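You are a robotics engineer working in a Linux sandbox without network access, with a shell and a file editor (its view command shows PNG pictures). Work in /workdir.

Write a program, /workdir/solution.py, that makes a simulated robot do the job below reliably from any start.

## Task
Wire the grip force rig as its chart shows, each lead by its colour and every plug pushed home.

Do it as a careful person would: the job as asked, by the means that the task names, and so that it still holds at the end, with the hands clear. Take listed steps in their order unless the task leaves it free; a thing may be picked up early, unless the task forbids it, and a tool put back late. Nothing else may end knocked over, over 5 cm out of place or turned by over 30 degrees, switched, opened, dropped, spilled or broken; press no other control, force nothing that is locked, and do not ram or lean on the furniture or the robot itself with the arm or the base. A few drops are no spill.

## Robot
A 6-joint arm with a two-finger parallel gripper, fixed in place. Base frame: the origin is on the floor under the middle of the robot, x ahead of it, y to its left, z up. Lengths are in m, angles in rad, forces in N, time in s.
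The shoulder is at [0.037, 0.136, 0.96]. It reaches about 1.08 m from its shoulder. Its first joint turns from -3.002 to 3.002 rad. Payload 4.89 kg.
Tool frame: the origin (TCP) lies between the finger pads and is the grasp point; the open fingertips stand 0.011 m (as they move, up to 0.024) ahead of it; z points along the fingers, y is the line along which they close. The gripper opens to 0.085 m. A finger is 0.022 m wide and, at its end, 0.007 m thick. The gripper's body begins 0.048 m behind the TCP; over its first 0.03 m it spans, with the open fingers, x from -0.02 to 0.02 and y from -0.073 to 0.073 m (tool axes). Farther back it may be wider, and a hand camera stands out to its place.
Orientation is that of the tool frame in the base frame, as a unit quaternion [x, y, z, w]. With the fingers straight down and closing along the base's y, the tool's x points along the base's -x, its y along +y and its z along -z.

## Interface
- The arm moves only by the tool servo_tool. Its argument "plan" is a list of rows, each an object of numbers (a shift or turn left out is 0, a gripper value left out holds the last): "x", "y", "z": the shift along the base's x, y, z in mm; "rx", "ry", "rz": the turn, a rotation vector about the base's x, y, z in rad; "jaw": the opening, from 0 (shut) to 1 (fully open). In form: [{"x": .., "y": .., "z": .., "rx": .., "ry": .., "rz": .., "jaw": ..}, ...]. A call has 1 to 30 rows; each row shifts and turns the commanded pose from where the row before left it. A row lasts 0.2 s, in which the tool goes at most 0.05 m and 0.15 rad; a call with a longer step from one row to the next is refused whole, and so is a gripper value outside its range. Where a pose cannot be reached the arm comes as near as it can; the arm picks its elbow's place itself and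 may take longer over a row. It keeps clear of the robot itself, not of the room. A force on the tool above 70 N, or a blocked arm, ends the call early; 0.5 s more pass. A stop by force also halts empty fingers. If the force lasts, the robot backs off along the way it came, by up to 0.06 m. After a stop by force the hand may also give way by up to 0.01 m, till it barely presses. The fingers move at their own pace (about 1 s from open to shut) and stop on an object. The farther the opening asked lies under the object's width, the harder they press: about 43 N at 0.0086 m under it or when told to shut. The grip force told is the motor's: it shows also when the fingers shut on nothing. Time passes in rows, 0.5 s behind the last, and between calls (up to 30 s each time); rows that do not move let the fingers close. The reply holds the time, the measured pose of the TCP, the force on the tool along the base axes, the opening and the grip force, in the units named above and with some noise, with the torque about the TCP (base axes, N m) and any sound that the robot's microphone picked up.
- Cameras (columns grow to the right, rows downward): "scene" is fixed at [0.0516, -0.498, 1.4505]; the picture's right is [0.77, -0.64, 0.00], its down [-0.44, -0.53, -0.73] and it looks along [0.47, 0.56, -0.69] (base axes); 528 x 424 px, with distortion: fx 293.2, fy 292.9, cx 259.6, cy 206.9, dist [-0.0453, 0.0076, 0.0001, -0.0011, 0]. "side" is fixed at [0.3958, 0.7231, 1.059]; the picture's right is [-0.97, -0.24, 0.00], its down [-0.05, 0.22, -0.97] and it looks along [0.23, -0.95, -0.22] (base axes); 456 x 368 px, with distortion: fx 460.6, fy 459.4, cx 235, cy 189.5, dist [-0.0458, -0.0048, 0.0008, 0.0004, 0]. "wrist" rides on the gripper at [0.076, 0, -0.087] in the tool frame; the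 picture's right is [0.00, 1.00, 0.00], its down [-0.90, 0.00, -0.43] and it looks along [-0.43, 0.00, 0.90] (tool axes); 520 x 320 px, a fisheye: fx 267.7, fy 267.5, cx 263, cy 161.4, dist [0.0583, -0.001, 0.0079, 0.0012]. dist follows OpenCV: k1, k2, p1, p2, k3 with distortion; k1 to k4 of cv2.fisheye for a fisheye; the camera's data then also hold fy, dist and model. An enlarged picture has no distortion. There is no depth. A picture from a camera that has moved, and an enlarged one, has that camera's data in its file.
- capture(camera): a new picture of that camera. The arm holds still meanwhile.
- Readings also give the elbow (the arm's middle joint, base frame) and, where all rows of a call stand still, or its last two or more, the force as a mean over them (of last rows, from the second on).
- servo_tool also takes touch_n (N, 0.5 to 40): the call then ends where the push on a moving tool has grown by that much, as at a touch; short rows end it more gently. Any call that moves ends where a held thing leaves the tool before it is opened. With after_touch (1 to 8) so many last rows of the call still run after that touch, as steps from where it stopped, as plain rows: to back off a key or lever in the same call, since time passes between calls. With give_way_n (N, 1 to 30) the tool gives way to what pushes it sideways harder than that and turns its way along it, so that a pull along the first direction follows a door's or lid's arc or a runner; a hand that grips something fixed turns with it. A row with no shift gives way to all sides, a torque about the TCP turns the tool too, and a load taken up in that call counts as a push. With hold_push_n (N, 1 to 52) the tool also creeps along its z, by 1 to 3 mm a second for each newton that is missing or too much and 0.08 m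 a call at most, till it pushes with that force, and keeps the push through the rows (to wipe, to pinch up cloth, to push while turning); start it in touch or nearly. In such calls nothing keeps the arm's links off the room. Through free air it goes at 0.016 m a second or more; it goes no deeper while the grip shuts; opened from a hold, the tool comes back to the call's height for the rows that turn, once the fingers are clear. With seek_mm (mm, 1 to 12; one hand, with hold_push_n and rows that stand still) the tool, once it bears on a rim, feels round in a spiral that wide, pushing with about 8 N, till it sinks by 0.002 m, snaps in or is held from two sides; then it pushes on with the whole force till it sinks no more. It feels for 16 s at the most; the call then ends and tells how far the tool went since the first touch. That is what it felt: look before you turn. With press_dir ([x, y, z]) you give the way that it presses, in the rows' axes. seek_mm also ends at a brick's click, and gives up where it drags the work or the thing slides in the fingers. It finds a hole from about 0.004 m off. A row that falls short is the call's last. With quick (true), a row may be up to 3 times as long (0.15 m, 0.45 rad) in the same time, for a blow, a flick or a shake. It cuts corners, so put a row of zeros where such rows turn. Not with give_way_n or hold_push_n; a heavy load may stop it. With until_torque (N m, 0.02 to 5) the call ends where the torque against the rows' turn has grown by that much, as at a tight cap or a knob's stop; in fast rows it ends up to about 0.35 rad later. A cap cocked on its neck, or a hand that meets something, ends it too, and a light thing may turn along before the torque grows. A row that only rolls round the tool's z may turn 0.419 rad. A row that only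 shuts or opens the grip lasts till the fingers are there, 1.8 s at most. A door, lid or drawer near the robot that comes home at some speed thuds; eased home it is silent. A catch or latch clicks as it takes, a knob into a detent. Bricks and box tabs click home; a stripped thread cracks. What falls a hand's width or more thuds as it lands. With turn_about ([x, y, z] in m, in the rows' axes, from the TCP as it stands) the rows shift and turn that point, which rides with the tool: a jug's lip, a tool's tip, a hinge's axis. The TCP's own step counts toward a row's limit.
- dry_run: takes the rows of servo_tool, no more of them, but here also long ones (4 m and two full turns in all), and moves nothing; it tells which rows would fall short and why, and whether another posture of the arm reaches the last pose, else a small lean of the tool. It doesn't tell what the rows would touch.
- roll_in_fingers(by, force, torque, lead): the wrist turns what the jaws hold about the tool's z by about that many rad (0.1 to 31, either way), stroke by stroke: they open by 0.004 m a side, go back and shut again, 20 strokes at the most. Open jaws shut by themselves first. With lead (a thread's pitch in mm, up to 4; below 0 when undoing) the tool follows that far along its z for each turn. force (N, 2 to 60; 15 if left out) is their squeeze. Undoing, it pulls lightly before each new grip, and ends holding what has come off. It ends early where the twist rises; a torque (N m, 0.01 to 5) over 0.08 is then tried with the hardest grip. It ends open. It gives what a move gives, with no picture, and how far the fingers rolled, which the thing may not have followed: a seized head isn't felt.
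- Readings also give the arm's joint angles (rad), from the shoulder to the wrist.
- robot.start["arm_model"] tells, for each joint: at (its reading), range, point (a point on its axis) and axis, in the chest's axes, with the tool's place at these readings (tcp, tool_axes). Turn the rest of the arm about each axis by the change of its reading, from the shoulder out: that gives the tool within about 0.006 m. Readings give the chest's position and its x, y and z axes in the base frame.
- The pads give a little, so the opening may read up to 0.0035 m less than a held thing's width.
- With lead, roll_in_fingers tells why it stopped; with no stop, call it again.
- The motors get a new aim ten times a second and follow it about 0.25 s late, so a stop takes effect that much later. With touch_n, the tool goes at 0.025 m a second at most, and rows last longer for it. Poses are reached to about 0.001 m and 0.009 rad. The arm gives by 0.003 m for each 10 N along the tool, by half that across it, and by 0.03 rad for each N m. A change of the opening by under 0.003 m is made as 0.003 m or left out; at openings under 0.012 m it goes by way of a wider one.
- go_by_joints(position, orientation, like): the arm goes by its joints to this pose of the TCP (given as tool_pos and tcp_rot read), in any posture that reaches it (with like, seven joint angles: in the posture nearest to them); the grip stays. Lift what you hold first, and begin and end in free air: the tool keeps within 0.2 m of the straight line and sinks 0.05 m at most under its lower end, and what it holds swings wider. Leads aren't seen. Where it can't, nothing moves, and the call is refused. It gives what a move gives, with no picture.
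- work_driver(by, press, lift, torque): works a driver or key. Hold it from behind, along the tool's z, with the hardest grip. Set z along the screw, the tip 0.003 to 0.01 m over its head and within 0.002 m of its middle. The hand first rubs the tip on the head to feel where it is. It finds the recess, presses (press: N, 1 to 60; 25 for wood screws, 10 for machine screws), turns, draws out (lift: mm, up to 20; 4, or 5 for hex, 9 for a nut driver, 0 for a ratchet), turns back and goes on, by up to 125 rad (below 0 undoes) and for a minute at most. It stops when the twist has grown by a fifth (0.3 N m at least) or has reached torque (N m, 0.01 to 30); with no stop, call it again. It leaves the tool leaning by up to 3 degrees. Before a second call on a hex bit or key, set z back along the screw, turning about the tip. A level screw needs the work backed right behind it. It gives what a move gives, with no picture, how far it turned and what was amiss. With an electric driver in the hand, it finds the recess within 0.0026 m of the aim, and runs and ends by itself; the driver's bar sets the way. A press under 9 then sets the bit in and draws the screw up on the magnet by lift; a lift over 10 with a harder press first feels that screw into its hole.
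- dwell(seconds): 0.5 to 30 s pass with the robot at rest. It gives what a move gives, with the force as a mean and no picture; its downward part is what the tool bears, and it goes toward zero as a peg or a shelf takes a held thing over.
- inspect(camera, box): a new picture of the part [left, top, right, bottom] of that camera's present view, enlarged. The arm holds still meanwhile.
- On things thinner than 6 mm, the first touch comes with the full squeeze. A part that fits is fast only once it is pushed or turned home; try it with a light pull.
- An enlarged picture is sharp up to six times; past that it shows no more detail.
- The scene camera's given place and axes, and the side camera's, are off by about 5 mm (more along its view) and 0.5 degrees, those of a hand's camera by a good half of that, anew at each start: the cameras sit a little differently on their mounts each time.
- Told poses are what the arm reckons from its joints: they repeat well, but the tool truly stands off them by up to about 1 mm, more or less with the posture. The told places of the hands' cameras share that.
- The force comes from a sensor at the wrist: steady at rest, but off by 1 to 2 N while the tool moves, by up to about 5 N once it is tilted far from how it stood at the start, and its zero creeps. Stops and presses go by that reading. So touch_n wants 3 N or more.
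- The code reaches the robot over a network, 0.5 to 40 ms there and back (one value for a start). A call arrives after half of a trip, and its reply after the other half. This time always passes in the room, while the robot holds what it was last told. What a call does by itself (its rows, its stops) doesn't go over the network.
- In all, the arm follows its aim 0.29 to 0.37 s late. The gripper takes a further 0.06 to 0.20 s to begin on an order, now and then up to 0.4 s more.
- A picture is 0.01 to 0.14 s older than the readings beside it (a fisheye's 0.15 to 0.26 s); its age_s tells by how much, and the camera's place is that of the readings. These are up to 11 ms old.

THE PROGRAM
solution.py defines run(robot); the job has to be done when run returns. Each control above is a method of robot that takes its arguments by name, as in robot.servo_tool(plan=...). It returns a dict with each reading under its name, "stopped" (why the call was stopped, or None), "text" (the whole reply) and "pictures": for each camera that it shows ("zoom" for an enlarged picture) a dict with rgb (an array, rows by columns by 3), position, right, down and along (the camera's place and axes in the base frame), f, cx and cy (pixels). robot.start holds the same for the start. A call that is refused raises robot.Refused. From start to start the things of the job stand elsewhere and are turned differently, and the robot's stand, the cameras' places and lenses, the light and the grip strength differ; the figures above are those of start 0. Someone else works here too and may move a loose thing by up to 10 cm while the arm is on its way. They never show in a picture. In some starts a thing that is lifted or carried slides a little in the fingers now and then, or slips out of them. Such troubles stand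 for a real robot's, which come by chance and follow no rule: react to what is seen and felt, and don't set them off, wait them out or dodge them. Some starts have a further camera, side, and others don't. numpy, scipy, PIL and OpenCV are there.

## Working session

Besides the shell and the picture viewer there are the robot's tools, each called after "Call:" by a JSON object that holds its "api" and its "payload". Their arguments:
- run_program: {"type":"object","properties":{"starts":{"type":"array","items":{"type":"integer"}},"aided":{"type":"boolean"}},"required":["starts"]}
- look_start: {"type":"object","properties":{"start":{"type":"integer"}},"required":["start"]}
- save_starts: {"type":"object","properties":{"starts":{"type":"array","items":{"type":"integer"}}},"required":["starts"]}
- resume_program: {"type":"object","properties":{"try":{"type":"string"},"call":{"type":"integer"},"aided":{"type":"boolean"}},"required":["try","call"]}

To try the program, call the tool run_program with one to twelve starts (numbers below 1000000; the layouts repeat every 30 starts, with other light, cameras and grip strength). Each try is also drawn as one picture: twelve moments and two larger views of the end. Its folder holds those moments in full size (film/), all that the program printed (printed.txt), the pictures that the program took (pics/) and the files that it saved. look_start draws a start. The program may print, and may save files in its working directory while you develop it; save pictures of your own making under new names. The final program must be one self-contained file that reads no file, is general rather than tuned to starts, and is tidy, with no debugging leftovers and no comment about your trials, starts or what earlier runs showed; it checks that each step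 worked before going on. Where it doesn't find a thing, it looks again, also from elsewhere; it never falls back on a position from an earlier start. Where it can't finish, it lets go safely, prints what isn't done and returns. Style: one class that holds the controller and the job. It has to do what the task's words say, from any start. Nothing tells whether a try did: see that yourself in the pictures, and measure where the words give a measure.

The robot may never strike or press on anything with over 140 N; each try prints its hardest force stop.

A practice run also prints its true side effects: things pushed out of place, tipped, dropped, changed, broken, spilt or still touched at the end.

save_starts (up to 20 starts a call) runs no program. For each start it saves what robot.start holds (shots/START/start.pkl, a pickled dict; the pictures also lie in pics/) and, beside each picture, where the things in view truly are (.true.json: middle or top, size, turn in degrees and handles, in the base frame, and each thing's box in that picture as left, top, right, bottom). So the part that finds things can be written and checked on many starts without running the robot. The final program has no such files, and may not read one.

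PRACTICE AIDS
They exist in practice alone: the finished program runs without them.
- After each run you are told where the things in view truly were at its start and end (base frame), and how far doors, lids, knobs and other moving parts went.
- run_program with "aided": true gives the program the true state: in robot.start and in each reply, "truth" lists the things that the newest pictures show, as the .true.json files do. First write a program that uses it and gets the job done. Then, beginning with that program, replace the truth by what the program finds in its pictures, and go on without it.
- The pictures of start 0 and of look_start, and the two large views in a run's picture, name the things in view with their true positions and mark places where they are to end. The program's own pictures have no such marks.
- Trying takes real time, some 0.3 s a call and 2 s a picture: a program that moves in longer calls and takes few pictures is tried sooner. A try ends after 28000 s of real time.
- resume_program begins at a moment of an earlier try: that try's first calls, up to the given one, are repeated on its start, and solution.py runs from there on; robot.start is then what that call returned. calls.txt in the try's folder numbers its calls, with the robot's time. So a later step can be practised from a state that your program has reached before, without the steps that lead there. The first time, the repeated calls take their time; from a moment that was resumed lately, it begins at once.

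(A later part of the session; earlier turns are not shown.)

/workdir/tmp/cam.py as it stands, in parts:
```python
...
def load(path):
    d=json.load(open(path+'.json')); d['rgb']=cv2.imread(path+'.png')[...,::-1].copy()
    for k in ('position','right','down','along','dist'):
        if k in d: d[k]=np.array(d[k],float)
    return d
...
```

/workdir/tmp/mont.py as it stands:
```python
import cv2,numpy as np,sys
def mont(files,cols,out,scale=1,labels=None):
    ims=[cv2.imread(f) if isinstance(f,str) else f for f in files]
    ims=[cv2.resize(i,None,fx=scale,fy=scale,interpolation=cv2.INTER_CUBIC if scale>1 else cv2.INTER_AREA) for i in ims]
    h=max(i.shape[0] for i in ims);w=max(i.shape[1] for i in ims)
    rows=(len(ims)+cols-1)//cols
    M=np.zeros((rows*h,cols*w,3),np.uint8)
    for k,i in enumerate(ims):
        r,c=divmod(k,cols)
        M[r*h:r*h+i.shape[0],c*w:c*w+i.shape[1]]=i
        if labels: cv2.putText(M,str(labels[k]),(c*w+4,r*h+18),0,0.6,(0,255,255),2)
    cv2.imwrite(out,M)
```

View /workdir/tmp/a.png

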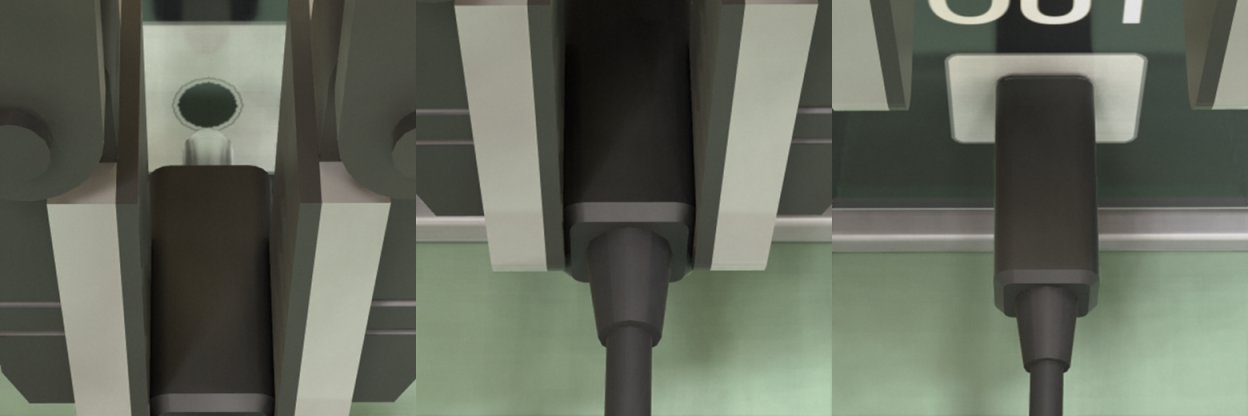

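```bash
cd /workdir; mkdir -p src; cat > src/p1.py <<'E'
"""Wires the grip force rig: reads the chart, finds sockets and plugs, and pushes each plug home."""
from itertools import product
from types import SimpleNamespace

import cv2
import numpy as np
from scipy.optimize import least_squares
from scipy.spatial.transform import Rotation

UP = np.array([0.0, 0.0, 1.0])
FULL_OPENING = 0.085
FINGER_REACH = 0.0238       # nearly shut fingertips, ahead of the TCP
FINGER_WIDTH = 0.022

# The rig, from its left end as the robot faces it.
SOCKET_AT = np.array([0.0, 0.110, 0.215, 0.265, 0.315, 0.365, 0.460, 0.550, 0.605, 0.700])
SOCKET_KIND = ["barrel", "flat", "barrel", "flat", "jack", "square", "jack", "square", "jack", "jack"]
HOLE_SIZE = {"barrel": (0.0068, 0.0068), "flat": (0.0133, 0.0058), "square": (0.0133, 0.0118),
             "jack": (0.0048, 0.0048)}
PLATE_SIZE = (0.026, 0.022)
SOCKET_HEIGHT = 0.040       # over the table
BOX_HEIGHT = 0.072
MARKER_AT = np.array([0.110, 0.460, 0.700])     # the teal, purple and orange boxes
MARKER_HUE = ((150, 200, 0.42), (245, 300, 0.25), (14, 36, 0.68))   # hue range and least saturation


class JobError(Exception):
    """The job cannot go on."""


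# ---------------------------------------------------------------- geometry

def heading(yaw):
    return np.array([np.cos(yaw), np.sin(yaw), 0.0])


def leftward(yaw):
    return np.array([-np.sin(yaw), np.cos(yaw), 0.0])


def wrap(angle):
    return (angle + np.pi) % (2 * np.pi) - np.pi


def hand_turn(yaw, pitch=0.0):
    """Fingers down and closing across the heading; a positive pitch swings them toward the heading."""
    return Rotation.from_euler("ZY", [yaw, np.pi - pitch])


def as_view(picture, mount_error):
    """A picture with its camera, corrected by a small turn and shift in the camera's own axes."""
    axes = np.array([picture["right"], picture["down"], picture["along"]], float)
    return SimpleNamespace(
        picture=picture, rgb=picture.get("rgb"),
        axes=Rotation.from_rotvec(mount_error[:3]).as_matrix() @ axes,
        position=np.asarray(picture["position"], float) + mount_error[3:] @ axes,
        focal=np.array([picture["f"], picture.get("fy", picture["f"])]),
        centre=np.array([picture["cx"], picture["cy"]]),
        fisheye=np.asarray(picture["dist"]) if picture.get("model") == "fisheye" else None)


def project(view, points):
    local = (np.asarray(points) - view.position) @ view.axes.T
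    if view.fisheye is None:
        return view.centre + view.focal * local[..., :2] / np.maximum(local[..., 2:], 1e-6)
    radius = np.linalg.norm(local[..., :2], axis=-1, keepdims=True) + 1e-12
    angle = np.arctan2(radius, local[..., 2:])
    bent = angle * np.polyval([*view.fisheye[::-1], 1.0], angle ** 2)
    return view.centre + view.focal * local[..., :2] / radius * bent


def rectify(view, origin, u_axis, v_axis, us, vs):
    """The picture as it falls on a plane (columns us, rows vs), and where that is seen clear of the hand."""
    points = origin + us[None, :, None] * u_axis + vs[:, None, None] * v_axis
    pixels = project(view, points).astype(np.float32)
    image = cv2.remap(view.rgb.astype(np.float32), pixels[..., 0], pixels[..., 1], cv2.INTER_LINEAR,
                      borderMode=cv2.BORDER_REPLICATE)
    height, width = view.rgb.shape[:2]
    inside = np.all((pixels >= 0) & (pixels <= [width - 1, height - 1]), axis=-1)
    local = (points - view.position) @ view.axes.T
    return image, inside, local[..., 1] < 0.06 * local[..., 2]


def span(low, high, step):
    return low + step * np.arange(int(round((high - low) / step)) + 1)


# ---------------------------------------------------------------- the rig and its chart

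def marker_rows(rgb):
    """Pixel places of teal, purple and orange patches that stand in one row, the longest row first."""
    hsv = cv2.cvtColor(cv2.GaussianBlur(rgb, (0, 0), 0.8).astype(np.float32) / 255, cv2.COLOR_RGB2HSV)
    patches = []
    for low, high, saturation in MARKER_HUE:
        mask = (hsv[..., 0] > low) & (hsv[..., 0] < high) & (hsv[..., 1] > saturation) & (hsv[..., 2] > 0.1)
        mask = cv2.morphologyEx(mask.astype(np.uint8), cv2.MORPH_CLOSE, np.ones((5, 5), np.uint8))
        mask = cv2.morphologyEx(mask, cv2.MORPH_OPEN, np.ones((5, 5), np.uint8))
        hulls = [cv2.convexHull(c) for c in cv2.findContours(mask, cv2.RETR_EXTERNAL, cv2.CHAIN_APPROX_NONE)[0]]
        found = []
        for hull in sorted(hulls, key=cv2.contourArea, reverse=True)[:4]:
            m = cv2.moments(hull)
            found.append(SimpleNamespace(at=np.array([m["m10"], m["m01"]]) / m["m00"], size=np.sqrt(m["m00"]),
                                         outline=hull[:, 0].astype(float)))
        patches.append(found)
    rows = []
    for row in product(*patches):
        line, inner = row[2].at - row[0].at, row[1].at - row[0].at
        length = np.linalg.norm(line)
        share = inner @ line / length ** 2
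        if (0.42 < share < 0.75 and np.linalg.norm(inner - share * line) < 0.07 * length
                and all(0.07 < patch.size / length < 0.24 for patch in row)):
            rows.append((length, row))
    return [row for _, row in sorted(rows, key=lambda entry: -entry[0])]


def socket_places(rig):
    """The mouths of the sockets; a rig is the place of the first mouth and the heading into it."""
    return rig[:3] - SOCKET_AT[:, None] * leftward(rig[3])


def rig_from_markers(view, row):
    def misfit(rig):
        middles = rig[:3] - MARKER_AT[:, None] * leftward(rig[3]) + 0.03 * heading(rig[3]) + 0.003 * UP
        return (project(view, middles) - [patch.at for patch in row]).ravel()

    yaw = np.arctan2(view.axes[2, 1], view.axes[2, 0])
    guess = view.position + 0.4 * view.axes[2] - 0.2 * UP + 0.35 * leftward(yaw)
    return least_squares(misfit, [*guess, yaw]).x


def hole_template(kind, step):
    us, vs = np.meshgrid(span(-0.0105, 0.0105, step), span(-0.009, 0.009, step))
    width, height = HOLE_SIZE[kind]
    if kind in ("barrel", "jack"):
        hole = np.hypot(us, vs) < width / 2
    else:
        hole = (abs(us) < width / 2) & (abs(vs) < height / 2)
    return cv2.GaussianBlur((~hole).astype(np.float32), (0, 0), 0.0005 / step)


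def hole_scores(view, mouth, yaw, kind, reach, step):
    """How well a hole of that kind fits at each shift (rightward, downward) from the expected mouth."""
    image, inside, clear = rectify(view, mouth, -leftward(yaw), -UP, span(-reach - 0.0105, reach + 0.0105, step),
                                   span(-reach - 0.009, reach + 0.009, step))
    template = hole_template(kind, step)
    scores = cv2.matchTemplate(image.mean(axis=2), template, cv2.TM_CCOEFF_NORMED)
    hidden = cv2.matchTemplate((~(inside & clear)).astype(np.float32), np.ones_like(template), cv2.TM_CCORR)
    return np.where(hidden > 0.5, 0.0, scores)


def hole_middle(view, mouth, yaw, kind, slack=0.0015):
    """The middle of the dark hole near that mouth, on the face's plane; None if no such hole shows."""
    step = 0.0001
    width, height = HOLE_SIZE[kind]
    us = span(-width / 2 - slack - 0.001, width / 2 + slack + 0.001, step)
    vs = span(-height / 2 - slack - 0.001, height / 2 + slack + 0.001, step)
    image, inside, _ = rectify(view, mouth, -leftward(yaw), -UP, us, vs)
    grey = cv2.GaussianBlur(image.mean(axis=2), (0, 0), 1.5)
    dark, light = np.percentile(grey, [4, 75])
    count, _, stats, middles = cv2.connectedComponentsWithStats((grey < 0.6 * dark + 0.4 * light).astype(np.uint8))
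    if not inside.all() or light < 1.5 * dark:
        return None
    for (left, top, wide, high, _), (column, row) in zip(stats[1:count], middles[1:count]):
        framed = left > 0 and top > 0 and left + wide < len(us) and top + high < len(vs)
        if framed and abs(wide * step - width) < 0.0014 and abs(high * step - height) < 0.0014:
            return mouth - (us[0] + column * step) * leftward(yaw) - (vs[0] + row * step) * UP
    return None


def sight_sockets(view, rig, reach):
    """The pixel of each socket that shows, by its number."""
    step = 0.0005
    mouths = socket_places(rig)
    scores = np.array([hole_scores(view, mouth, rig[3], kind, reach, step)
                       for mouth, kind in zip(mouths, SOCKET_KIND)])
    loose = np.ones((9, 13), np.uint8)
    agreed = sum(cv2.dilate(np.maximum(score, 0) ** 3, loose) for score in scores.astype(np.float32))
    agreed = cv2.GaussianBlur(agreed, (0, 0), 2)
    near = cv2.dilate((agreed == agreed.max()).astype(np.uint8), loose, iterations=2)
    pixels = {}
    for number, score in enumerate(scores * near):
        if score.max() > 0.6:
            row, column = np.unravel_index(score.argmax(), score.shape)
            rough = mouths[number] - (column * step - reach) * leftward(rig[3]) - (row * step - reach) * UP
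            middle = hole_middle(view, rough, rig[3], SOCKET_KIND[number])
            if middle is not None:
                pixels[number] = project(view, middle)
    return pixels


def fit_rig(sightings, rig):
    """The rig's place and the hand camera's mounting error that best explain all sightings of sockets."""
    def misfit(values):
        mouths = socket_places(values[:4])
        parts = [(values[:4] - rig) / [0.1, 0.1, 0.1, 0.2], values[4:7] / 0.01, values[7:] / 0.004]
        for picture, pixels in sightings:
            view, seen = as_view(picture, values[4:]), mouths[list(pixels)]
            metres = np.linalg.norm(seen - view.position, axis=1, keepdims=True) / view.focal
            parts.append(((project(view, seen) - list(pixels.values())) * metres).ravel() / 0.0003)
        return np.concatenate(parts)

    fit = least_squares(misfit, [*rig, *np.zeros(6)], loss="soft_l1", x_scale=0.001)
    return fit.x[:4], fit.x[4:], 0.0003 * np.sqrt(np.mean(fit.fun[10:] ** 2))


def ink_colour(ratio):
    """The lead colour that a printed patch stands for, from its ratio to the paper."""
    red, green, blue = ratio
    if max(ratio) > 1.6 * min(ratio) and max(ratio) > 0.45:
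        return "blue" if blue > red else "yellow" if green > 0.6 * red else "red"
    return "black" if np.mean(ratio) < 0.45 else "grey"


def chart_wiring(rgb, row):
    """The colour of the plug drawn under each socket, from left to right; None if the chart is not legible."""
    teal, _, orange = row
    along = orange.at - teal.at
    below = np.array([-along[1], along[0]]) / np.linalg.norm(along)
    feet = [patch.at + below * np.percentile((patch.outline - patch.at) @ below, 100) for patch in (teal, orange)]
    shares = np.linspace(-0.34, 1.1, 720)[:, None]
    sizes = teal.size + shares * (orange.size - teal.size)
    lines = np.array([feet[0] + shares * (feet[1] - feet[0]) + below * sizes * depth
                      for depth in (0.12, 0.15, 0.18)], np.float32)
    strip = cv2.remap(rgb.astype(np.float32), lines[..., 0], lines[..., 1], cv2.INTER_LINEAR).mean(axis=0)
    ratio = strip / np.percentile(strip, 75, axis=0)
    edges = np.flatnonzero(np.diff((ratio.min(axis=1) < 0.82).astype(int), prepend=0, append=0)).reshape(-1, 2)
    runs = [(first, last) for first, last in edges if first > 0 and last < len(strip) and 8 < last - first < 32]
    wiring = [ink_colour(np.median(ratio[first + 3:last - 3], axis=0)) for first, last in runs]
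    if len(wiring) != len(SOCKET_AT) or any(wiring.count(colour) != 2 for colour in wiring):
        return None
    return wiring
E
cat > src/c1.py <<'E'


class RigWirer:
    """Moves the arm, keeps what has been found out about the rig, and does the job."""

    def __init__(self, robot):
        self.robot = robot
        self.mount_error = np.zeros(6)
        self.rig = None
        self.wiring = None
        self.take_reading(robot.start)
        self.lens = {key: value for key, value in robot.start["pictures"]["wrist"].items() if key != "rgb"}
        self.picture_size = np.array(robot.start["pictures"]["wrist"]["rgb"].shape[1::-1])
        self.camera_offset = self.turn.inv().apply(self.lens["position"] - self.position)
        self.camera_axes = self.turn.inv().apply([self.lens[axis] for axis in ("right", "down", "along")])

    # ------------------------------------------------------------ the arm

    def take_reading(self, reply):
        self.reading = reply
        self.position = np.array(reply["tool_pos"], float)
        self.turn = Rotation.from_quat(reply["tcp_rot"])
        self.force = np.array(reply.get("mean force", reply["wrist_force"]), float)

    def servo(self, rows, **options):
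        self.take_reading(self.robot.servo_tool(plan=rows, **options))
        return self.reading["stopped"]

    def travel(self, *poses, step=0.035, opening=None, **options):
        """Goes through the poses (place, turn) in straight lines; returns why it stopped early, or None."""
        rows, place, turn = [], self.position, self.turn
        for next_place, next_turn in poses:
            shift, twist = next_place - place, (next_turn * turn.inv()).as_rotvec()
            count = int(max(np.linalg.norm(shift) / step, np.linalg.norm(twist) / 0.12)) + 1
            row = dict(zip(("x", "y", "z", "rx", "ry", "rz"), map(float, [*shift * 1000 / count, *twist / count])))
            if opening is not None:
                row["jaw"] = opening / FULL_OPENING
            rows += [row] * count
            place, turn = next_place, next_turn
        rows += [{"x": 0.0}] * 2
        for first in range(0, len(rows), 30):
            stopped = self.servo(rows[first:first + 30], **options)
            if stopped:
                return stopped
        return None

    # ------------------------------------------------------------ the hand's camera

    def camera_pose(self, place, yaw, pitch):
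        """The tool's pose that puts the camera at that place."""
        turn = hand_turn(yaw, pitch)
        return place - turn.apply(self.camera_offset), turn

    def zoom(self, middle, half):
        """An enlarged view round a pixel of the hand's camera."""
        middle = np.clip(middle, 8, self.picture_size - 8)
        half = np.minimum(half, np.minimum(middle, self.picture_size - middle))
        box = [int(round(edge)) for edge in (*(middle - half), *(middle + half))]
        return as_view(self.robot.inspect(camera="wrist", box=box)["pictures"]["zoom"], self.mount_error)

    def look_at(self, point, radius):
        """An enlarged view of what lies within the radius of a point."""
        axes = dict(zip(("right", "down", "along"), self.turn.apply(self.camera_axes)))
        camera = {**self.lens, **axes, "position": self.position + self.turn.apply(self.camera_offset)}
        view = as_view(camera, self.mount_error)
        half = view.focal[0] * np.arctan(radius / np.linalg.norm(point - view.position))
        return self.zoom(project(view, point), half)

    # ------------------------------------------------------------ the rig and its chart

    def on_rig(self, along, out, height):
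        """A point by its way along the rig, its distance out from the face and its height over the table."""
        yaw = self.rig[3]
        return self.rig[:3] - along * leftward(yaw) - out * heading(yaw) + (height - SOCKET_HEIGHT) * UP

    def overviews(self):
        """Wide views over the table from one stand after another, with the rows of marker colours in them."""
        for bearing, reach, height, pitch in ((-0.2, 0.45, 1.12, 0.8), (0.2, 0.4, 1.2, 0.7), (-0.6, 0.4, 1.2, 0.7),
                                              (-0.2, 0.3, 1.25, 0.9), (0.7, 0.35, 1.2, 0.8)):
            self.travel(self.camera_pose(reach * heading(bearing) + height * UP, 0.6 * bearing, pitch),
                        opening=FULL_OPENING)
            view = as_view(self.robot.capture(camera="wrist")["pictures"]["wrist"], self.mount_error)
            yield view, marker_rows(view.rgb)

    def survey_rig(self):
        for view, rows in self.overviews():
            if rows and self.wiring is None:
                self.read_chart(rows[1:])
            if rows and self.rig is None:
                self.measure_rig(rig_from_markers(view, rows[0]))
            if self.wiring and self.rig is not None:
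                return
        raise JobError("the rig or its chart was not found")

    def read_chart(self, rows):
        for row in rows:
            view = self.zoom(0.6 * row[0].at + 0.4 * row[2].at, np.linalg.norm(row[2].at - row[0].at))
            for enlarged in marker_rows(view.rgb):
                self.wiring = self.wiring or chart_wiring(view.rgb, enlarged)

    def measure_rig(self, rough):
        """Sights the sockets from several sides, which also shows how the camera sits on the hand."""
        self.rig, sightings = rough, []
        for along, swing, pitch, distance in ((0.35, 0.0, 0.6, 0.36), (0.6, 0.0, 0.45, 0.24), (0.55, -0.45, 0.3, 0.24),
                                              (0.36, 0.45, 0.3, 0.24), (0.22, -0.45, 0.3, 0.24), (0.1, 0.0, 0.45, 0.24)):
            target, yaw = self.on_rig(along, 0, SOCKET_HEIGHT), self.rig[3] + swing
            slope = pitch + 0.36
            eye = target + distance * (np.cos(slope) * UP - np.sin(slope) * heading(yaw))
            self.travel(self.camera_pose(eye, yaw, pitch))
            view = self.look_at(target, 0.55 * distance)
            pixels = sight_sockets(view, self.rig, 0.012 if sightings else 0.035)
            if len(pixels) >= 2:
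                sightings.append((view.picture, pixels))
                self.rig, self.mount_error, misfit = fit_rig(sightings, self.rig)
        self.sightings = sightings
        if len(sightings) < 4 or misfit > 0.001:
            self.rig, self.mount_error = None, np.zeros(6)
E
cat > src/d1.py <<'E'

import pickle
def run(robot):
    w=RigWirer(robot)
    w.survey_rig()
    print(w.wiring,w.rig,w.mount_error,[list(p) for _,p in w.sightings],fit_rig(w.sightings,w.rig)[2])
    V=[]
    for a in (0.07,0.35,0.63):
        w.travel(w.camera_pose(w.on_rig(a,0.18,0.42),w.rig[3],-0.08))
        V.append(w.look_at(w.on_rig(a,0.18,0),0.2).picture)
    T={}
    for t in w.robot.capture(camera='scene')['truth']:
        T[(t['name'],tuple(t['centre']))]=t
    for t in robot.start['truth']:
        T[(t['name'],tuple(t['centre']))]=t
    pickle.dump(dict(rig=w.rig,err=w.mount_error,sight=w.sightings,V=V,T=list(T.values())),open('data.pkl','wb'))
E
cat src/p1.py src/c1.py src/d1.py > solution.py
cat > tmp/t1.py <<'E'
import sys,glob;sys.path.insert(0,'.');sys.path.insert(0,'tmp')
from solution import *
from cam import load
for s in range(1,7):
    P=f'runs/005_start{s}/pics/'
    v=as_view(load(P+'002_wrist'),np.zeros(6)); rows=marker_rows(v.rgb)
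    rig=rig_from_markers(v,rows[0])
    z=as_view(load(P+'003_zoom'),np.zeros(6))
    c=load(sorted(glob.glob(P+'*zoom.png'))[-1][:-4])
    print(s,len(rows),rig,[chart_wiring(c['rgb'],r) for r in marker_rows(c['rgb'])])
    px=sight_sockets(z,rig,0.035);print('   ',list(px),px and fit_rig([(z.picture,px)],rig)[::2])
E
python3 tmp/t1.py; python3 -c "
import pickle;print(type(pickle.load(open('shots/0/start.pkl','rb')).get('truth')))"
```

```text
1 1 [0.8631 0.2126 0.7765 0.0019] []
    [1, 2, 3, 4, 6, 8] (array([ 0.8657,  0.2118,  0.7789, -0.0002]), np.float64(9.097942405562763e-05))
2 1 [0.8107 0.2111 0.7694 0.0122] []
    [2, 3, 4, 6, 8] (array([ 0.8126,  0.212 ,  0.7744, -0.0009]), np.float64(5.4388115044191176e-05))
3 1 [0.756  0.1539 0.7786 0.0202] [['black', 'grey', 'black', 'grey', 'red', 'blue', 'red', 'blue', 'yellow', 'yellow']]
    [1, 2, 3, 4, 6] (array([ 0.7607,  0.1582,  0.7819, -0.0031]), np.float64(3.318053544193762e-05))
4 1 [0.8598 0.2632 0.7741 0.0075] []
    [2, 3, 4, 6, 8] (array([0.8623, 0.263 , 0.7771, 0.0056]), np.float64(6.697107358764822e-05))
5 1 [0.7639 0.2138 0.7719 0.0053] []
    [2, 3, 4, 6] (array([0.7641, 0.2163, 0.7747, 0.0005]), np.float64(2.7681894650061565e-05))
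6 1 [0.8664 0.1623 0.7708 0.0146] []
    [1, 2, 3, 4, 6] (array([ 0.868 ,  0.1624,  0.7805, -0.0059]), np.float64(2.9739496785815374e-05))
<class 'NoneType'>
```

```bash
cd /workdir; ls src tmp; python3 - <<'E'
import sys,glob;sys.path.insert(0,'.');sys.path.insert(0,'tmp')
from solution import *
from cam import load
P='runs/004_start0/pics/'
rig=np.array([0.7641,0.2135,0.781,0])
M=socket_places(rig); ims=[]
for n,k in (('009',1),('012',2),('012',3),('015',4),('015',5),('018',6),('018',7),('022',8)):
    v=as_view(load(P+n+'_zoom'),np.zeros(6))
    im,_,_=rectify(v,M[k],-leftward(0),-UP,span(-0.016,0.016,0.0001),span(-0.014,0.014,0.0001))
    g=cv2.GaussianBlur(im.mean(2),(0,0),1.5); c=g[60:220,60:260]; d,l=np.percentile(c,[3,75])
    N,L,st,cc=cv2.connectedComponentsWithStats((c<0.6*d+0.4*l).astype(np.uint8)); i=1+st[1:,4].argmax()
    print(k,st[i],cc[i]-[100,80]); ims.append(im)
cv2.imwrite('tmp/a.png',np.vstack([np.hstack(ims[:4]),np.hstack(ims[4:])])[...,::-1].astype(np.uint8))
E
```

```text
src:
c1.py
d1.py
p1.py

tmp:
a.png
b.png
base.py
cam.py
mont.py
t1.py
tab.py
1 [  30   64  135   58 7620] [-3.1232 12.2753]
2 [  73   62   67   66 3330] [ 6.2733 14.1805]
3 [  44   62  135   58 7541] [11.5067 10.7487]
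4 [  88   69   46   45 1588] [ 9.8123 10.4843]
5 [   50    42   132    91 11727] [15.7836  7.4602]
6 [  88   71   47   45 1620] [10.6019 12.2537]
7 [   54    42   131    90 11738] [18.8232  6.5523]
8 [  72   78   46   45 1602] [-5.8839 18.9938]
```

View /workdir/tmp/a.png

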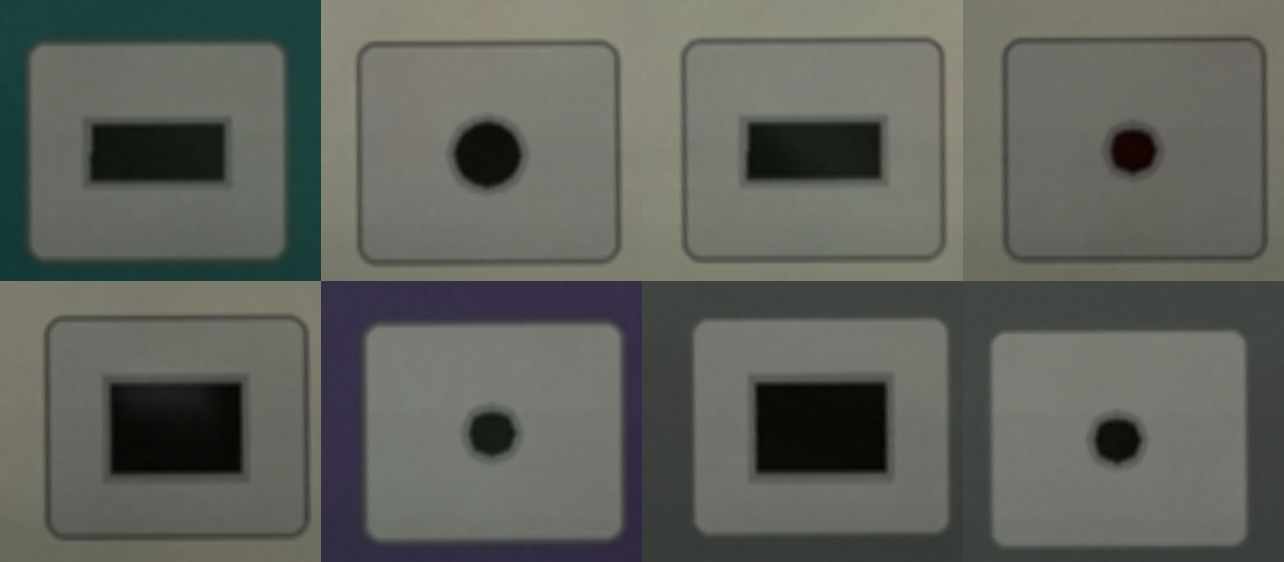

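```bash
cd /workdir; python3 - <<'E'
s=open('src/p1.py').read()
s=s.replace('''{"barrel": (0.0068, 0.0068), "flat": (0.0133, 0.0058), "square": (0.0133, 0.0118),
             "jack": (0.0048, 0.0048)}''','''{"barrel": (0.0066, 0.0066), "flat": (0.0134, 0.0057), "square": (0.0132, 0.0091),
             "jack": (0.0046, 0.0046)}''')
open('src/p1.py','w').write(s)
E
cat src/p1.py src/c1.py src/d1.py > solution.py
```

```text
(no output)
```

Call:
{"api": "run_program", "payload": {"starts": [0,1,3,7,10,11,12,14,19,27], "aided": true}}

```text
start 0: the program crashed; ended at 30 s after 22 calls; force stops 0; side effects: none; picture: runs/008_start0/film.png
truly, at the start (base frame, m): black lead middle [0.592, 0.166, 0.743]; black plug middle [0.677, 0.227, 0.746], turned -83.0 degrees; black plug middle [0.689, 0.127, 0.746], turned -83.0 degrees; grey lead middle [0.518, -0.044, 0.743]; grey plug middle [0.614, -0.004, 0.745], turned -96.0 degrees; grey plug middle [0.603, -0.103, 0.745], turned -96.0 degrees; red lead middle [0.607, -0.057, 0.749]; red plug middle [0.683, 0.009, 0.746], turned -76.0 degrees; red plug middle [0.708, -0.088, 0.746], turned -76.0 degrees; blue lead middle [0.57, -0.202, 0.743]; blue plug middle [0.663, -0.15, 0.746], turned -89.0 degrees; blue plug middle [0.665, -0.25, 0.746], turned -89.0 degrees; yellow lead middle [0.512, -0.352, 0.743]; yellow plug middle [0.599, -0.292, 0.746], turned -84.0 degrees; yellow plug middle [0.61, -0.392, 0.746], turned -84.0 degrees
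truly, at the end (base frame, m): black lead middle [0.592, 0.166, 0.743]; black plug middle [0.677, 0.227, 0.746], turned -83.0 degrees; black plug middle [0.689, 0.127, 0.746], turned -83.0 degrees; grey lead middle [0.518, -0.044, 0.743]; grey plug middle [0.614, -0.004, 0.745], turned -96.0 degrees; grey plug middle [0.603, -0.103, 0.745], turned -96.0 degrees; red lead middle [0.607, -0.057, 0.749]; red plug middle [0.683, 0.009, 0.746], turned -76.0 degrees; red plug middle [0.708, -0.088, 0.746], turned -76.0 degrees; blue lead middle [0.57, -0.202, 0.743]; blue plug middle [0.663, -0.15, 0.746], turned -89.0 degrees; blue plug middle [0.665, -0.25, 0.746], turned -89.0 degrees; yellow lead middle [0.512, -0.352, 0.743]; yellow plug middle [0.599, -0.292, 0.746], turned -84.0 degrees; yellow plug middle [0.61, -0.392, 0.746], turned -84.0 degrees
Traceback (most recent call last):
  File "solution.py", line 353, in run
    w.survey_rig()
    ~~~~~~~~~~~~^^
  File "solution.py", line 324, in survey_rig
    raise JobError("the rig or its chart was not found")
<run_path>.JobError: the rig or its chart was not found

start 1: the program crashed; ended at 31 s after 22 calls; force stops 0; side effects: none; picture: runs/008_start1/film.png
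truly, at the start (base frame, m): black lead middle [0.695, 0.205, 0.743]; black plug middle [0.798, 0.224, 0.746], turned -108.0 degrees; black plug middle [0.767, 0.129, 0.746], turned -108.0 degrees; grey lead middle [0.709, 0.04, 0.743]; grey plug middle [0.809, 0.069, 0.745], turned -103.0 degrees; grey plug middle [0.787, -0.029, 0.745], turned -103.0 degrees; red lead middle [0.644, -0.106, 0.743]; red plug middle [0.747, -0.082, 0.746], turned -105.0 degrees; red plug middle [0.722, -0.179, 0.746], turned -105.0 degrees; blue lead middle [0.682, -0.342, 0.743]; blue plug middle [0.741, -0.254, 0.746], turned -62.0 degrees; blue plug middle [0.788, -0.342, 0.746], turned -62.0 degrees; yellow lead middle [0.619, -0.38, 0.744]; yellow plug middle [0.699, -0.311, 0.746], turned -77.0 degrees; yellow plug middle [0.721, -0.409, 0.746], turned -78.0 degrees
truly, at the end (base frame, m): black lead middle [0.695, 0.205, 0.743]; black plug middle [0.798, 0.224, 0.746], turned -108.0 degrees; black plug middle [0.767, 0.129, 0.746], turned -108.0 degrees; grey lead middle [0.709, 0.04, 0.743]; grey plug middle [0.809, 0.069, 0.745], turned -103.0 degrees; grey plug middle [0.787, -0.029, 0.745], turned -103.0 degrees; red lead middle [0.644, -0.106, 0.743]; red plug middle [0.747, -0.082, 0.746], turned -105.0 degrees; red plug middle [0.722, -0.179, 0.746], turned -105.0 degrees; blue lead middle [0.682, -0.342, 0.743]; blue plug middle [0.741, -0.254, 0.746], turned -62.0 degrees; blue plug middle [0.788, -0.342, 0.746], turned -62.0 degrees; yellow lead middle [0.619, -0.38, 0.744]; yellow plug middle [0.699, -0.311, 0.746], turned -77.0 degrees; yellow plug middle [0.721, -0.409, 0.746], turned -78.0 degrees
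Traceback (most recent call last):
  File "solution.py", line 353, in run
    w.survey_rig()
    ~~~~~~~~~~~~^^
  File "solution.py", line 324, in survey_rig
    raise JobError("the rig or its chart was not found")
<run_path>.JobError: the rig or its chart was not found

start 3: the program crashed; ended at 31 s after 22 calls; force stops 0; side effects: none; picture: runs/008_start3/film.png
truly, at the start (base frame, m): black lead middle [0.505, 0.084, 0.743]; black plug middle [0.571, 0.165, 0.746], turned -68.0 degrees; black plug middle [0.609, 0.073, 0.746], turned -68.0 degrees; grey lead middle [0.62, -0.023, 0.743]; grey plug middle [0.709, 0.031, 0.745], turned -88.0 degrees; grey plug middle [0.713, -0.069, 0.745], turned -88.0 degrees; red lead middle [0.618, -0.234, 0.743]; red plug middle [0.676, -0.146, 0.746], turned -61.0 degrees; red plug middle [0.725, -0.234, 0.746], turned -61.0 degrees; blue lead middle [0.582, -0.356, 0.743]; blue plug middle [0.652, -0.287, 0.746], turned -76.0 degrees; blue plug middle [0.691, -0.372, 0.746], turned -75.0 degrees; yellow lead middle [0.626, -0.452, 0.743]; yellow plug middle [0.732, -0.445, 0.746], turned -115.0 degrees; yellow plug middle [0.691, -0.536, 0.746], turned -115.0 degrees
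truly, at the end (base frame, m): black lead middle [0.505, 0.084, 0.743]; black plug middle [0.571, 0.165, 0.746], turned -68.0 degrees; black plug middle [0.609, 0.073, 0.746], turned -68.0 degrees; grey lead middle [0.62, -0.023, 0.743]; grey plug middle [0.709, 0.031, 0.745], turned -88.0 degrees; grey plug middle [0.713, -0.069, 0.745], turned -88.0 degrees; red lead middle [0.618, -0.234, 0.743]; red plug middle [0.676, -0.146, 0.746], turned -61.0 degrees; red plug middle [0.725, -0.234, 0.746], turned -61.0 degrees; blue lead middle [0.582, -0.356, 0.743]; blue plug middle [0.652, -0.287, 0.746], turned -76.0 degrees; blue plug middle [0.691, -0.372, 0.746], turned -75.0 degrees; yellow lead middle [0.626, -0.452, 0.743]; yellow plug middle [0.732, -0.445, 0.746], turned -115.0 degrees; yellow plug middle [0.691, -0.536, 0.746], turned -115.0 degrees
Traceback (most recent call last):
  File "solution.py", line 353, in run
    w.survey_rig()
    ~~~~~~~~~~~~^^
  File "solution.py", line 324, in survey_rig
    raise JobError("the rig or its chart was not found")
<run_path>.JobError: the rig or its chart was not found

start 7: the program crashed; ended at 30 s after 22 calls; force stops 0; side effects: none; picture: runs/008_start7/film.png
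truly, at the start (base frame, m): black lead middle [0.671, 0.08, 0.743]; black plug middle [0.757, 0.139, 0.746], turned -84.0 degrees; black plug middle [0.767, 0.039, 0.746], turned -84.0 degrees; grey lead middle [0.588, -0.061, 0.744]; grey plug middle [0.676, -0.013, 0.745], turned -91.0 degrees; grey plug middle [0.683, -0.104, 0.745], turned -88.0 degrees; red lead middle [0.632, -0.087, 0.743]; red plug middle [0.734, -0.069, 0.746], turned -109.0 degrees; red plug middle [0.707, -0.165, 0.746], turned -108.0 degrees; blue lead middle [0.631, -0.225, 0.743]; blue plug middle [0.737, -0.228, 0.746], turned -120.0 degrees; blue plug middle [0.686, -0.315, 0.746], turned -120.0 degrees; yellow lead middle [0.65, -0.5, 0.743]; yellow plug middle [0.724, -0.424, 0.746], turned -72.0 degrees; yellow plug middle [0.754, -0.519, 0.746], turned -72.0 degrees
truly, at the end (base frame, m): black lead middle [0.671, 0.08, 0.743]; black plug middle [0.757, 0.139, 0.746], turned -84.0 degrees; black plug middle [0.767, 0.039, 0.746], turned -84.0 degrees; grey lead middle [0.588, -0.061, 0.744]; grey plug middle [0.676, -0.013, 0.745], turned -91.0 degrees; grey plug middle [0.683, -0.104, 0.745], turned -88.0 degrees; red lead middle [0.632, -0.087, 0.743]; red plug middle [0.734, -0.069, 0.746], turned -109.0 degrees; red plug middle [0.707, -0.165, 0.746], turned -108.0 degrees; blue lead middle [0.631, -0.225, 0.743]; blue plug middle [0.737, -0.228, 0.746], turned -120.0 degrees; blue plug middle [0.686, -0.315, 0.746], turned -120.0 degrees; yellow lead middle [0.65, -0.5, 0.743]; yellow plug middle [0.724, -0.424, 0.746], turned -72.0 degrees; yellow plug middle [0.754, -0.519, 0.746], turned -72.0 degrees
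Traceback (most recent call last):
  File "solution.py", line 353, in run
    w.survey_rig()
    ~~~~~~~~~~~~^^
  File "solution.py", line 324, in survey_rig
    raise JobError("the rig or its chart was not found")
<run_path>.JobError: the rig or its chart was not found

start 10: the program crashed; ended at 30 s after 27 calls; force stops 0; side effects: none; picture: runs/008_start10/film.png
truly, at the start (base frame, m): black lead middle [0.688, 0.048, 0.744]; black plug middle [0.778, 0.108, 0.746], turned -83.0 degrees; black plug middle [0.777, 0.02, 0.747], turned -74.0 degrees; grey lead middle [0.657, -0.053, 0.746]; grey plug middle [0.75, -0.035, 0.745], turned -113.0 degrees; grey plug middle [0.735, -0.129, 0.745], turned -107.0 degrees; red lead middle [0.727, -0.285, 0.743]; red plug middle [0.788, -0.205, 0.746], turned -59.0 degrees; red plug middle [0.838, -0.291, 0.746], turned -59.0 degrees; blue lead middle [0.649, -0.429, 0.743]; blue plug middle [0.711, -0.342, 0.746], turned -64.0 degrees; blue plug middle [0.755, -0.432, 0.746], turned -64.0 degrees; yellow lead middle [0.699, -0.58, 0.743]; yellow plug middle [0.798, -0.542, 0.746], turned -97.0 degrees; yellow plug middle [0.785, -0.641, 0.746], turned -97.0 degrees
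truly, at the end (base frame, m): black lead middle [0.688, 0.048, 0.744]; black plug middle [0.778, 0.108, 0.746], turned -83.0 degrees; black plug middle [0.777, 0.02, 0.747], turned -74.0 degrees; grey lead middle [0.657, -0.053, 0.746]; grey plug middle [0.75, -0.035, 0.745], turned -113.0 degrees; grey plug middle [0.735, -0.129, 0.745], turned -107.0 degrees; red lead middle [0.727, -0.285, 0.743]; red plug middle [0.788, -0.205, 0.746], turned -59.0 degrees; red plug middle [0.838, -0.291, 0.746], turned -59.0 degrees; blue lead middle [0.649, -0.429, 0.743]; blue plug middle [0.711, -0.342, 0.746], turned -64.0 degrees; blue plug middle [0.755, -0.432, 0.746], turned -64.0 degrees; yellow lead middle [0.699, -0.58, 0.743]; yellow plug middle [0.798, -0.542, 0.746], turned -97.0 degrees; yellow plug middle [0.785, -0.641, 0.746], turned -97.0 degrees
Traceback (most recent call last):
  File "solution.py", line 353, in run
    w.survey_rig()
    ~~~~~~~~~~~~^^
  File "solution.py", line 324, in survey_rig
    raise JobError("the rig or its chart was not found")
<run_path>.JobError: the rig or its chart was not found

start 11: the program crashed; ended at 31 s after 24 calls; force stops 0; side effects: none; picture: runs/008_start11/film.png
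truly, at the start (base frame, m): black lead middle [0.699, 0.063, 0.743]; black plug middle [0.742, 0.158, 0.746], turned -53.0 degrees; black plug middle [0.802, 0.078, 0.746], turned -53.0 degrees; grey lead middle [0.688, -0.078, 0.744]; grey plug middle [0.78, -0.03, 0.745], turned -91.0 degrees; grey plug middle [0.778, -0.13, 0.745], turned -91.0 degrees; red lead middle [0.737, -0.142, 0.743]; red plug middle [0.822, -0.078, 0.746], turned -81.0 degrees; red plug middle [0.838, -0.177, 0.746], turned -81.0 degrees; blue lead middle [0.72, -0.252, 0.743]; blue plug middle [0.82, -0.217, 0.746], turned -99.0 degrees; blue plug middle [0.804, -0.316, 0.746], turned -99.0 degrees; yellow lead middle [0.729, -0.492, 0.743]; yellow plug middle [0.807, -0.42, 0.746], turned -75.0 degrees; yellow plug middle [0.833, -0.517, 0.746], turned -75.0 degrees
truly, at the end (base frame, m): black lead middle [0.699, 0.063, 0.743]; black plug middle [0.742, 0.158, 0.746], turned -53.0 degrees; black plug middle [0.802, 0.078, 0.746], turned -53.0 degrees; grey lead middle [0.688, -0.078, 0.744]; grey plug middle [0.78, -0.03, 0.745], turned -91.0 degrees; grey plug middle [0.778, -0.13, 0.745], turned -91.0 degrees; red lead middle [0.737, -0.142, 0.743]; red plug middle [0.822, -0.078, 0.746], turned -81.0 degrees; red plug middle [0.838, -0.177, 0.746], turned -81.0 degrees; blue lead middle [0.72, -0.252, 0.743]; blue plug middle [0.82, -0.217, 0.746], turned -99.0 degrees; blue plug middle [0.804, -0.316, 0.746], turned -99.0 degrees; yellow lead middle [0.729, -0.492, 0.743]; yellow plug middle [0.807, -0.42, 0.746], turned -75.0 degrees; yellow plug middle [0.833, -0.517, 0.746], turned -75.0 degrees
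Traceback (most recent call last):
  File "solution.py", line 353, in run
    w.survey_rig()
    ~~~~~~~~~~~~^^
  File "solution.py", line 324, in survey_rig
    raise JobError("the rig or its chart was not found")
<run_path>.JobError: the rig or its chart was not found

start 12: the program crashed; ended at 31 s after 26 calls; force stops 0; side effects: none; picture: runs/008_start12/film.png
truly, at the start (base frame, m): black lead middle [0.651, 0.114, 0.743]; black plug middle [0.743, 0.164, 0.746], turned -90.0 degrees; black plug middle [0.742, 0.064, 0.746], turned -90.0 degrees; grey lead middle [0.757, 0.076, 0.745]; grey plug middle [0.857, 0.13, 0.745], turned -103.0 degrees; grey plug middle [0.834, 0.032, 0.745], turned -103.0 degrees; red lead middle [0.767, 0.065, 0.743]; red plug middle [0.873, 0.079, 0.746], turned -110.0 degrees; red plug middle [0.838, -0.015, 0.746], turned -110.0 degrees; blue lead middle [0.733, -0.188, 0.743]; blue plug middle [0.839, -0.193, 0.746], turned -121.0 degrees; blue plug middle [0.787, -0.279, 0.746], turned -121.0 degrees; yellow lead middle [0.714, -0.392, 0.743]; yellow plug middle [0.82, -0.378, 0.746], turned -111.0 degrees; yellow plug middle [0.784, -0.472, 0.746], turned -111.0 degrees
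truly, at the end (base frame, m): black lead middle [0.651, 0.114, 0.743]; black plug middle [0.743, 0.164, 0.746], turned -90.0 degrees; black plug middle [0.742, 0.064, 0.746], turned -90.0 degrees; grey lead middle [0.757, 0.076, 0.745]; grey plug middle [0.857, 0.13, 0.745], turned -103.0 degrees; grey plug middle [0.834, 0.032, 0.745], turned -103.0 degrees; red lead middle [0.767, 0.065, 0.743]; red plug middle [0.873, 0.079, 0.746], turned -110.0 degrees; red plug middle [0.838, -0.015, 0.746], turned -110.0 degrees; blue lead middle [0.733, -0.188, 0.743]; blue plug middle [0.839, -0.193, 0.746], turned -121.0 degrees; blue plug middle [0.787, -0.279, 0.746], turned -121.0 degrees; yellow lead middle [0.714, -0.392, 0.743]; yellow plug middle [0.82, -0.378, 0.746], turned -111.0 degrees; yellow plug middle [0.784, -0.472, 0.746], turned -111.0 degrees
Traceback (most recent call last):
  File "solution.py", line 353, in run
    w.survey_rig()
    ~~~~~~~~~~~~^^
  File "solution.py", line 324, in survey_rig
    raise JobError("the rig or its chart was not found")
<run_path>.JobError: the rig or its chart was not found

start 14: the program crashed; ended at 28 s after 22 calls; force stops 0; side effects: none; picture: runs/008_start14/film.png
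truly, at the start (base frame, m): black lead middle [0.58, 0.101, 0.744]; black plug middle [0.676, 0.136, 0.746], turned -101.0 degrees; black plug middle [0.663, 0.034, 0.746], turned -101.0 degrees; grey lead middle [0.593, 0.011, 0.743]; grey plug middle [0.666, 0.086, 0.745], turned -76.0 degrees; grey plug middle [0.696, -0.013, 0.745], turned -73.0 degrees; red lead middle [0.583, -0.104, 0.743]; red plug middle [0.686, -0.079, 0.746], turned -104.0 degrees; red plug middle [0.661, -0.176, 0.746], turned -104.0 degrees; blue lead middle [0.617, -0.323, 0.744]; blue plug middle [0.667, -0.237, 0.746], turned -67.0 degrees; blue plug middle [0.733, -0.327, 0.746], turned -67.0 degrees; yellow lead middle [0.595, -0.336, 0.743]; yellow plug middle [0.699, -0.298, 0.746], turned -95.0 degrees; yellow plug middle [0.678, -0.395, 0.746], turned -96.0 degrees
truly, at the end (base frame, m): black lead middle [0.58, 0.101, 0.744]; black plug middle [0.676, 0.136, 0.746], turned -101.0 degrees; black plug middle [0.663, 0.034, 0.746], turned -101.0 degrees; grey lead middle [0.593, 0.011, 0.743]; grey plug middle [0.666, 0.086, 0.745], turned -76.0 degrees; grey plug middle [0.696, -0.013, 0.745], turned -73.0 degrees; red lead middle [0.583, -0.104, 0.743]; red plug middle [0.686, -0.079, 0.746], turned -104.0 degrees; red plug middle [0.661, -0.176, 0.746], turned -104.0 degrees; blue lead middle [0.617, -0.323, 0.744]; blue plug middle [0.667, -0.237, 0.746], turned -67.0 degrees; blue plug middle [0.733, -0.327, 0.746], turned -67.0 degrees; yellow lead middle [0.595, -0.336, 0.743]; yellow plug middle [0.699, -0.298, 0.746], turned -95.0 degrees; yellow plug middle [0.678, -0.395, 0.746], turned -96.0 degrees
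Traceback (most recent call last):
  File "solution.py", line 353, in run
    w.survey_rig()
    ~~~~~~~~~~~~^^
  File "solution.py", line 324, in survey_rig
    raise JobError("the rig or its chart was not found")
<run_path>.JobError: the rig or its chart was not found

start 19: the program crashed; ended at 29 s after 22 calls; force stops 0; side effects: none; picture: runs/008_start19/film.png
truly, at the start (base frame, m): black lead middle [0.616, 0.133, 0.743]; black plug middle [0.697, 0.198, 0.746], turned -80.0 degrees; black plug middle [0.714, 0.099, 0.746], turned -80.0 degrees; grey lead middle [0.638, -0.056, 0.743]; grey plug middle [0.736, -0.02, 0.745], turned -101.0 degrees; grey plug middle [0.719, -0.12, 0.745], turned -95.0 degrees; red lead middle [0.629, -0.138, 0.744]; red plug middle [0.71, -0.07, 0.746], turned -79.0 degrees; red plug middle [0.732, -0.169, 0.746], turned -77.0 degrees; blue lead middle [0.587, -0.36, 0.743]; blue plug middle [0.632, -0.264, 0.746], turned -53.0 degrees; blue plug middle [0.692, -0.344, 0.746], turned -53.0 degrees; yellow lead middle [0.495, -0.445, 0.743]; yellow plug middle [0.569, -0.369, 0.746], turned -73.0 degrees; yellow plug middle [0.599, -0.464, 0.746], turned -73.0 degrees
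truly, at the end (base frame, m): black lead middle [0.616, 0.133, 0.743]; black plug middle [0.697, 0.198, 0.746], turned -80.0 degrees; black plug middle [0.714, 0.099, 0.746], turned -80.0 degrees; grey lead middle [0.638, -0.056, 0.743]; grey plug middle [0.736, -0.02, 0.745], turned -101.0 degrees; grey plug middle [0.719, -0.12, 0.745], turned -95.0 degrees; red lead middle [0.629, -0.138, 0.744]; red plug middle [0.71, -0.07, 0.746], turned -79.0 degrees; red plug middle [0.732, -0.169, 0.746], turned -77.0 degrees; blue lead middle [0.587, -0.36, 0.743]; blue plug middle [0.632, -0.264, 0.746], turned -53.0 degrees; blue plug middle [0.692, -0.344, 0.746], turned -53.0 degrees; yellow lead middle [0.495, -0.445, 0.743]; yellow plug middle [0.569, -0.369, 0.746], turned -73.0 degrees; yellow plug middle [0.599, -0.464, 0.746], turned -73.0 degrees
Traceback (most recent call last):
  File "solution.py", line 353, in run
    w.survey_rig()
    ~~~~~~~~~~~~^^
  File "solution.py", line 324, in survey_rig
    raise JobError("the rig or its chart was not found")
<run_path>.JobError: the rig or its chart was not found

start 27: the program crashed; ended at 31 s after 22 calls; force stops 0; side effects: none; picture: runs/008_start27/film.png
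truly, at the start (base frame, m): black lead middle [0.575, 0.25, 0.743]; black plug middle [0.679, 0.244, 0.746], turned -122.0 degrees; black plug middle [0.626, 0.159, 0.746], turned -122.0 degrees; grey lead middle [0.558, -0.01, 0.744]; grey plug middle [0.657, 0.022, 0.746], turned -99.0 degrees; grey plug middle [0.638, -0.076, 0.745], turned -100.0 degrees; red lead middle [0.624, -0.004, 0.743]; red plug middle [0.706, 0.063, 0.746], turned -79.0 degrees; red plug middle [0.726, -0.035, 0.746], turned -79.0 degrees; blue lead middle [0.6, -0.258, 0.743]; blue plug middle [0.692, -0.206, 0.746], turned -89.0 degrees; blue plug middle [0.694, -0.306, 0.746], turned -89.0 degrees; yellow lead middle [0.588, -0.458, 0.743]; yellow plug middle [0.646, -0.369, 0.746], turned -61.0 degrees; yellow plug middle [0.694, -0.456, 0.746], turned -61.0 degrees
truly, at the end (base frame, m): black lead middle [0.575, 0.25, 0.743]; black plug middle [0.679, 0.244, 0.746], turned -122.0 degrees; black plug middle [0.626, 0.159, 0.746], turned -122.0 degrees; grey lead middle [0.558, -0.01, 0.744]; grey plug middle [0.657, 0.022, 0.746], turned -99.0 degrees; grey plug middle [0.638, -0.076, 0.745], turned -100.0 degrees; red lead middle [0.624, -0.004, 0.743]; red plug middle [0.706, 0.063, 0.746], turned -79.0 degrees; red plug middle [0.726, -0.035, 0.746], turned -79.0 degrees; blue lead middle [0.6, -0.258, 0.743]; blue plug middle [0.692, -0.206, 0.746], turned -89.0 degrees; blue plug middle [0.694, -0.306, 0.746], turned -89.0 degrees; yellow lead middle [0.588, -0.458, 0.743]; yellow plug middle [0.646, -0.369, 0.746], turned -61.0 degrees; yellow plug middle [0.694, -0.456, 0.746], turned -61.0 degrees
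Traceback (most recent call last):
  File "solution.py", line 353, in run
    w.survey_rig()
    ~~~~~~~~~~~~^^
  File "solution.py", line 324, in survey_rig
    raise JobError("the rig or its chart was not found")
<run_path>.JobError: the rig or its chart was not found
```

```bash
cd /workdir; ls runs/008_start0/pics | grep png | tr '\n' ' '; python3 -c "
import sys,glob;sys.path.insert(0,'tmp');sys.path.insert(0,'.')
from mont import *
from solution import *
r=lambda n:cv2.rotate(cv2.imread(n),cv2.ROTATE_180)
for s in (0,1,3,7,10,11,12,14,19,27):
    print(s,[len(marker_rows(cv2.imread(f)[...,::-1].copy())) for f in sorted(glob.glob(f'runs/008_start{s}/pics/*wrist.png'))])
F=sorted(glob.glob('runs/008_start10/pics/*wrist.png'))[1:3]+sorted(glob.glob('runs/008_start10/pics/*zoom.png'))[:2]
mont([r(f)[:340] for f in F],2,'tmp/a.png',1.2)
"
```

```text
000_scene.png 000_side.png 000_wrist.png 002_wrist.png 005_zoom.png 007_zoom.png 009_zoom.png 012_zoom.png 014_zoom.png 016_zoom.png 019_wrist.png 021_wrist.png 024_wrist.png 026_wrist.png 0 [0, 1, 1, 1, 1, 0]
1 [0, 1, 1, 1, 0, 0]
3 [0, 1, 1, 1, 1, 0]
7 [0, 1, 1, 1, 1, 0]
10 [0, 1, 1, 3, 4, 0]
11 [0, 1, 1, 2, 2, 0]
12 [0, 4, 2, 1, 1, 0]
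14 [0, 1, 1, 1, 1, 0]
19 [0, 1, 1, 1, 1, 0]
27 [0, 1, 1, 1, 1, 0]
```

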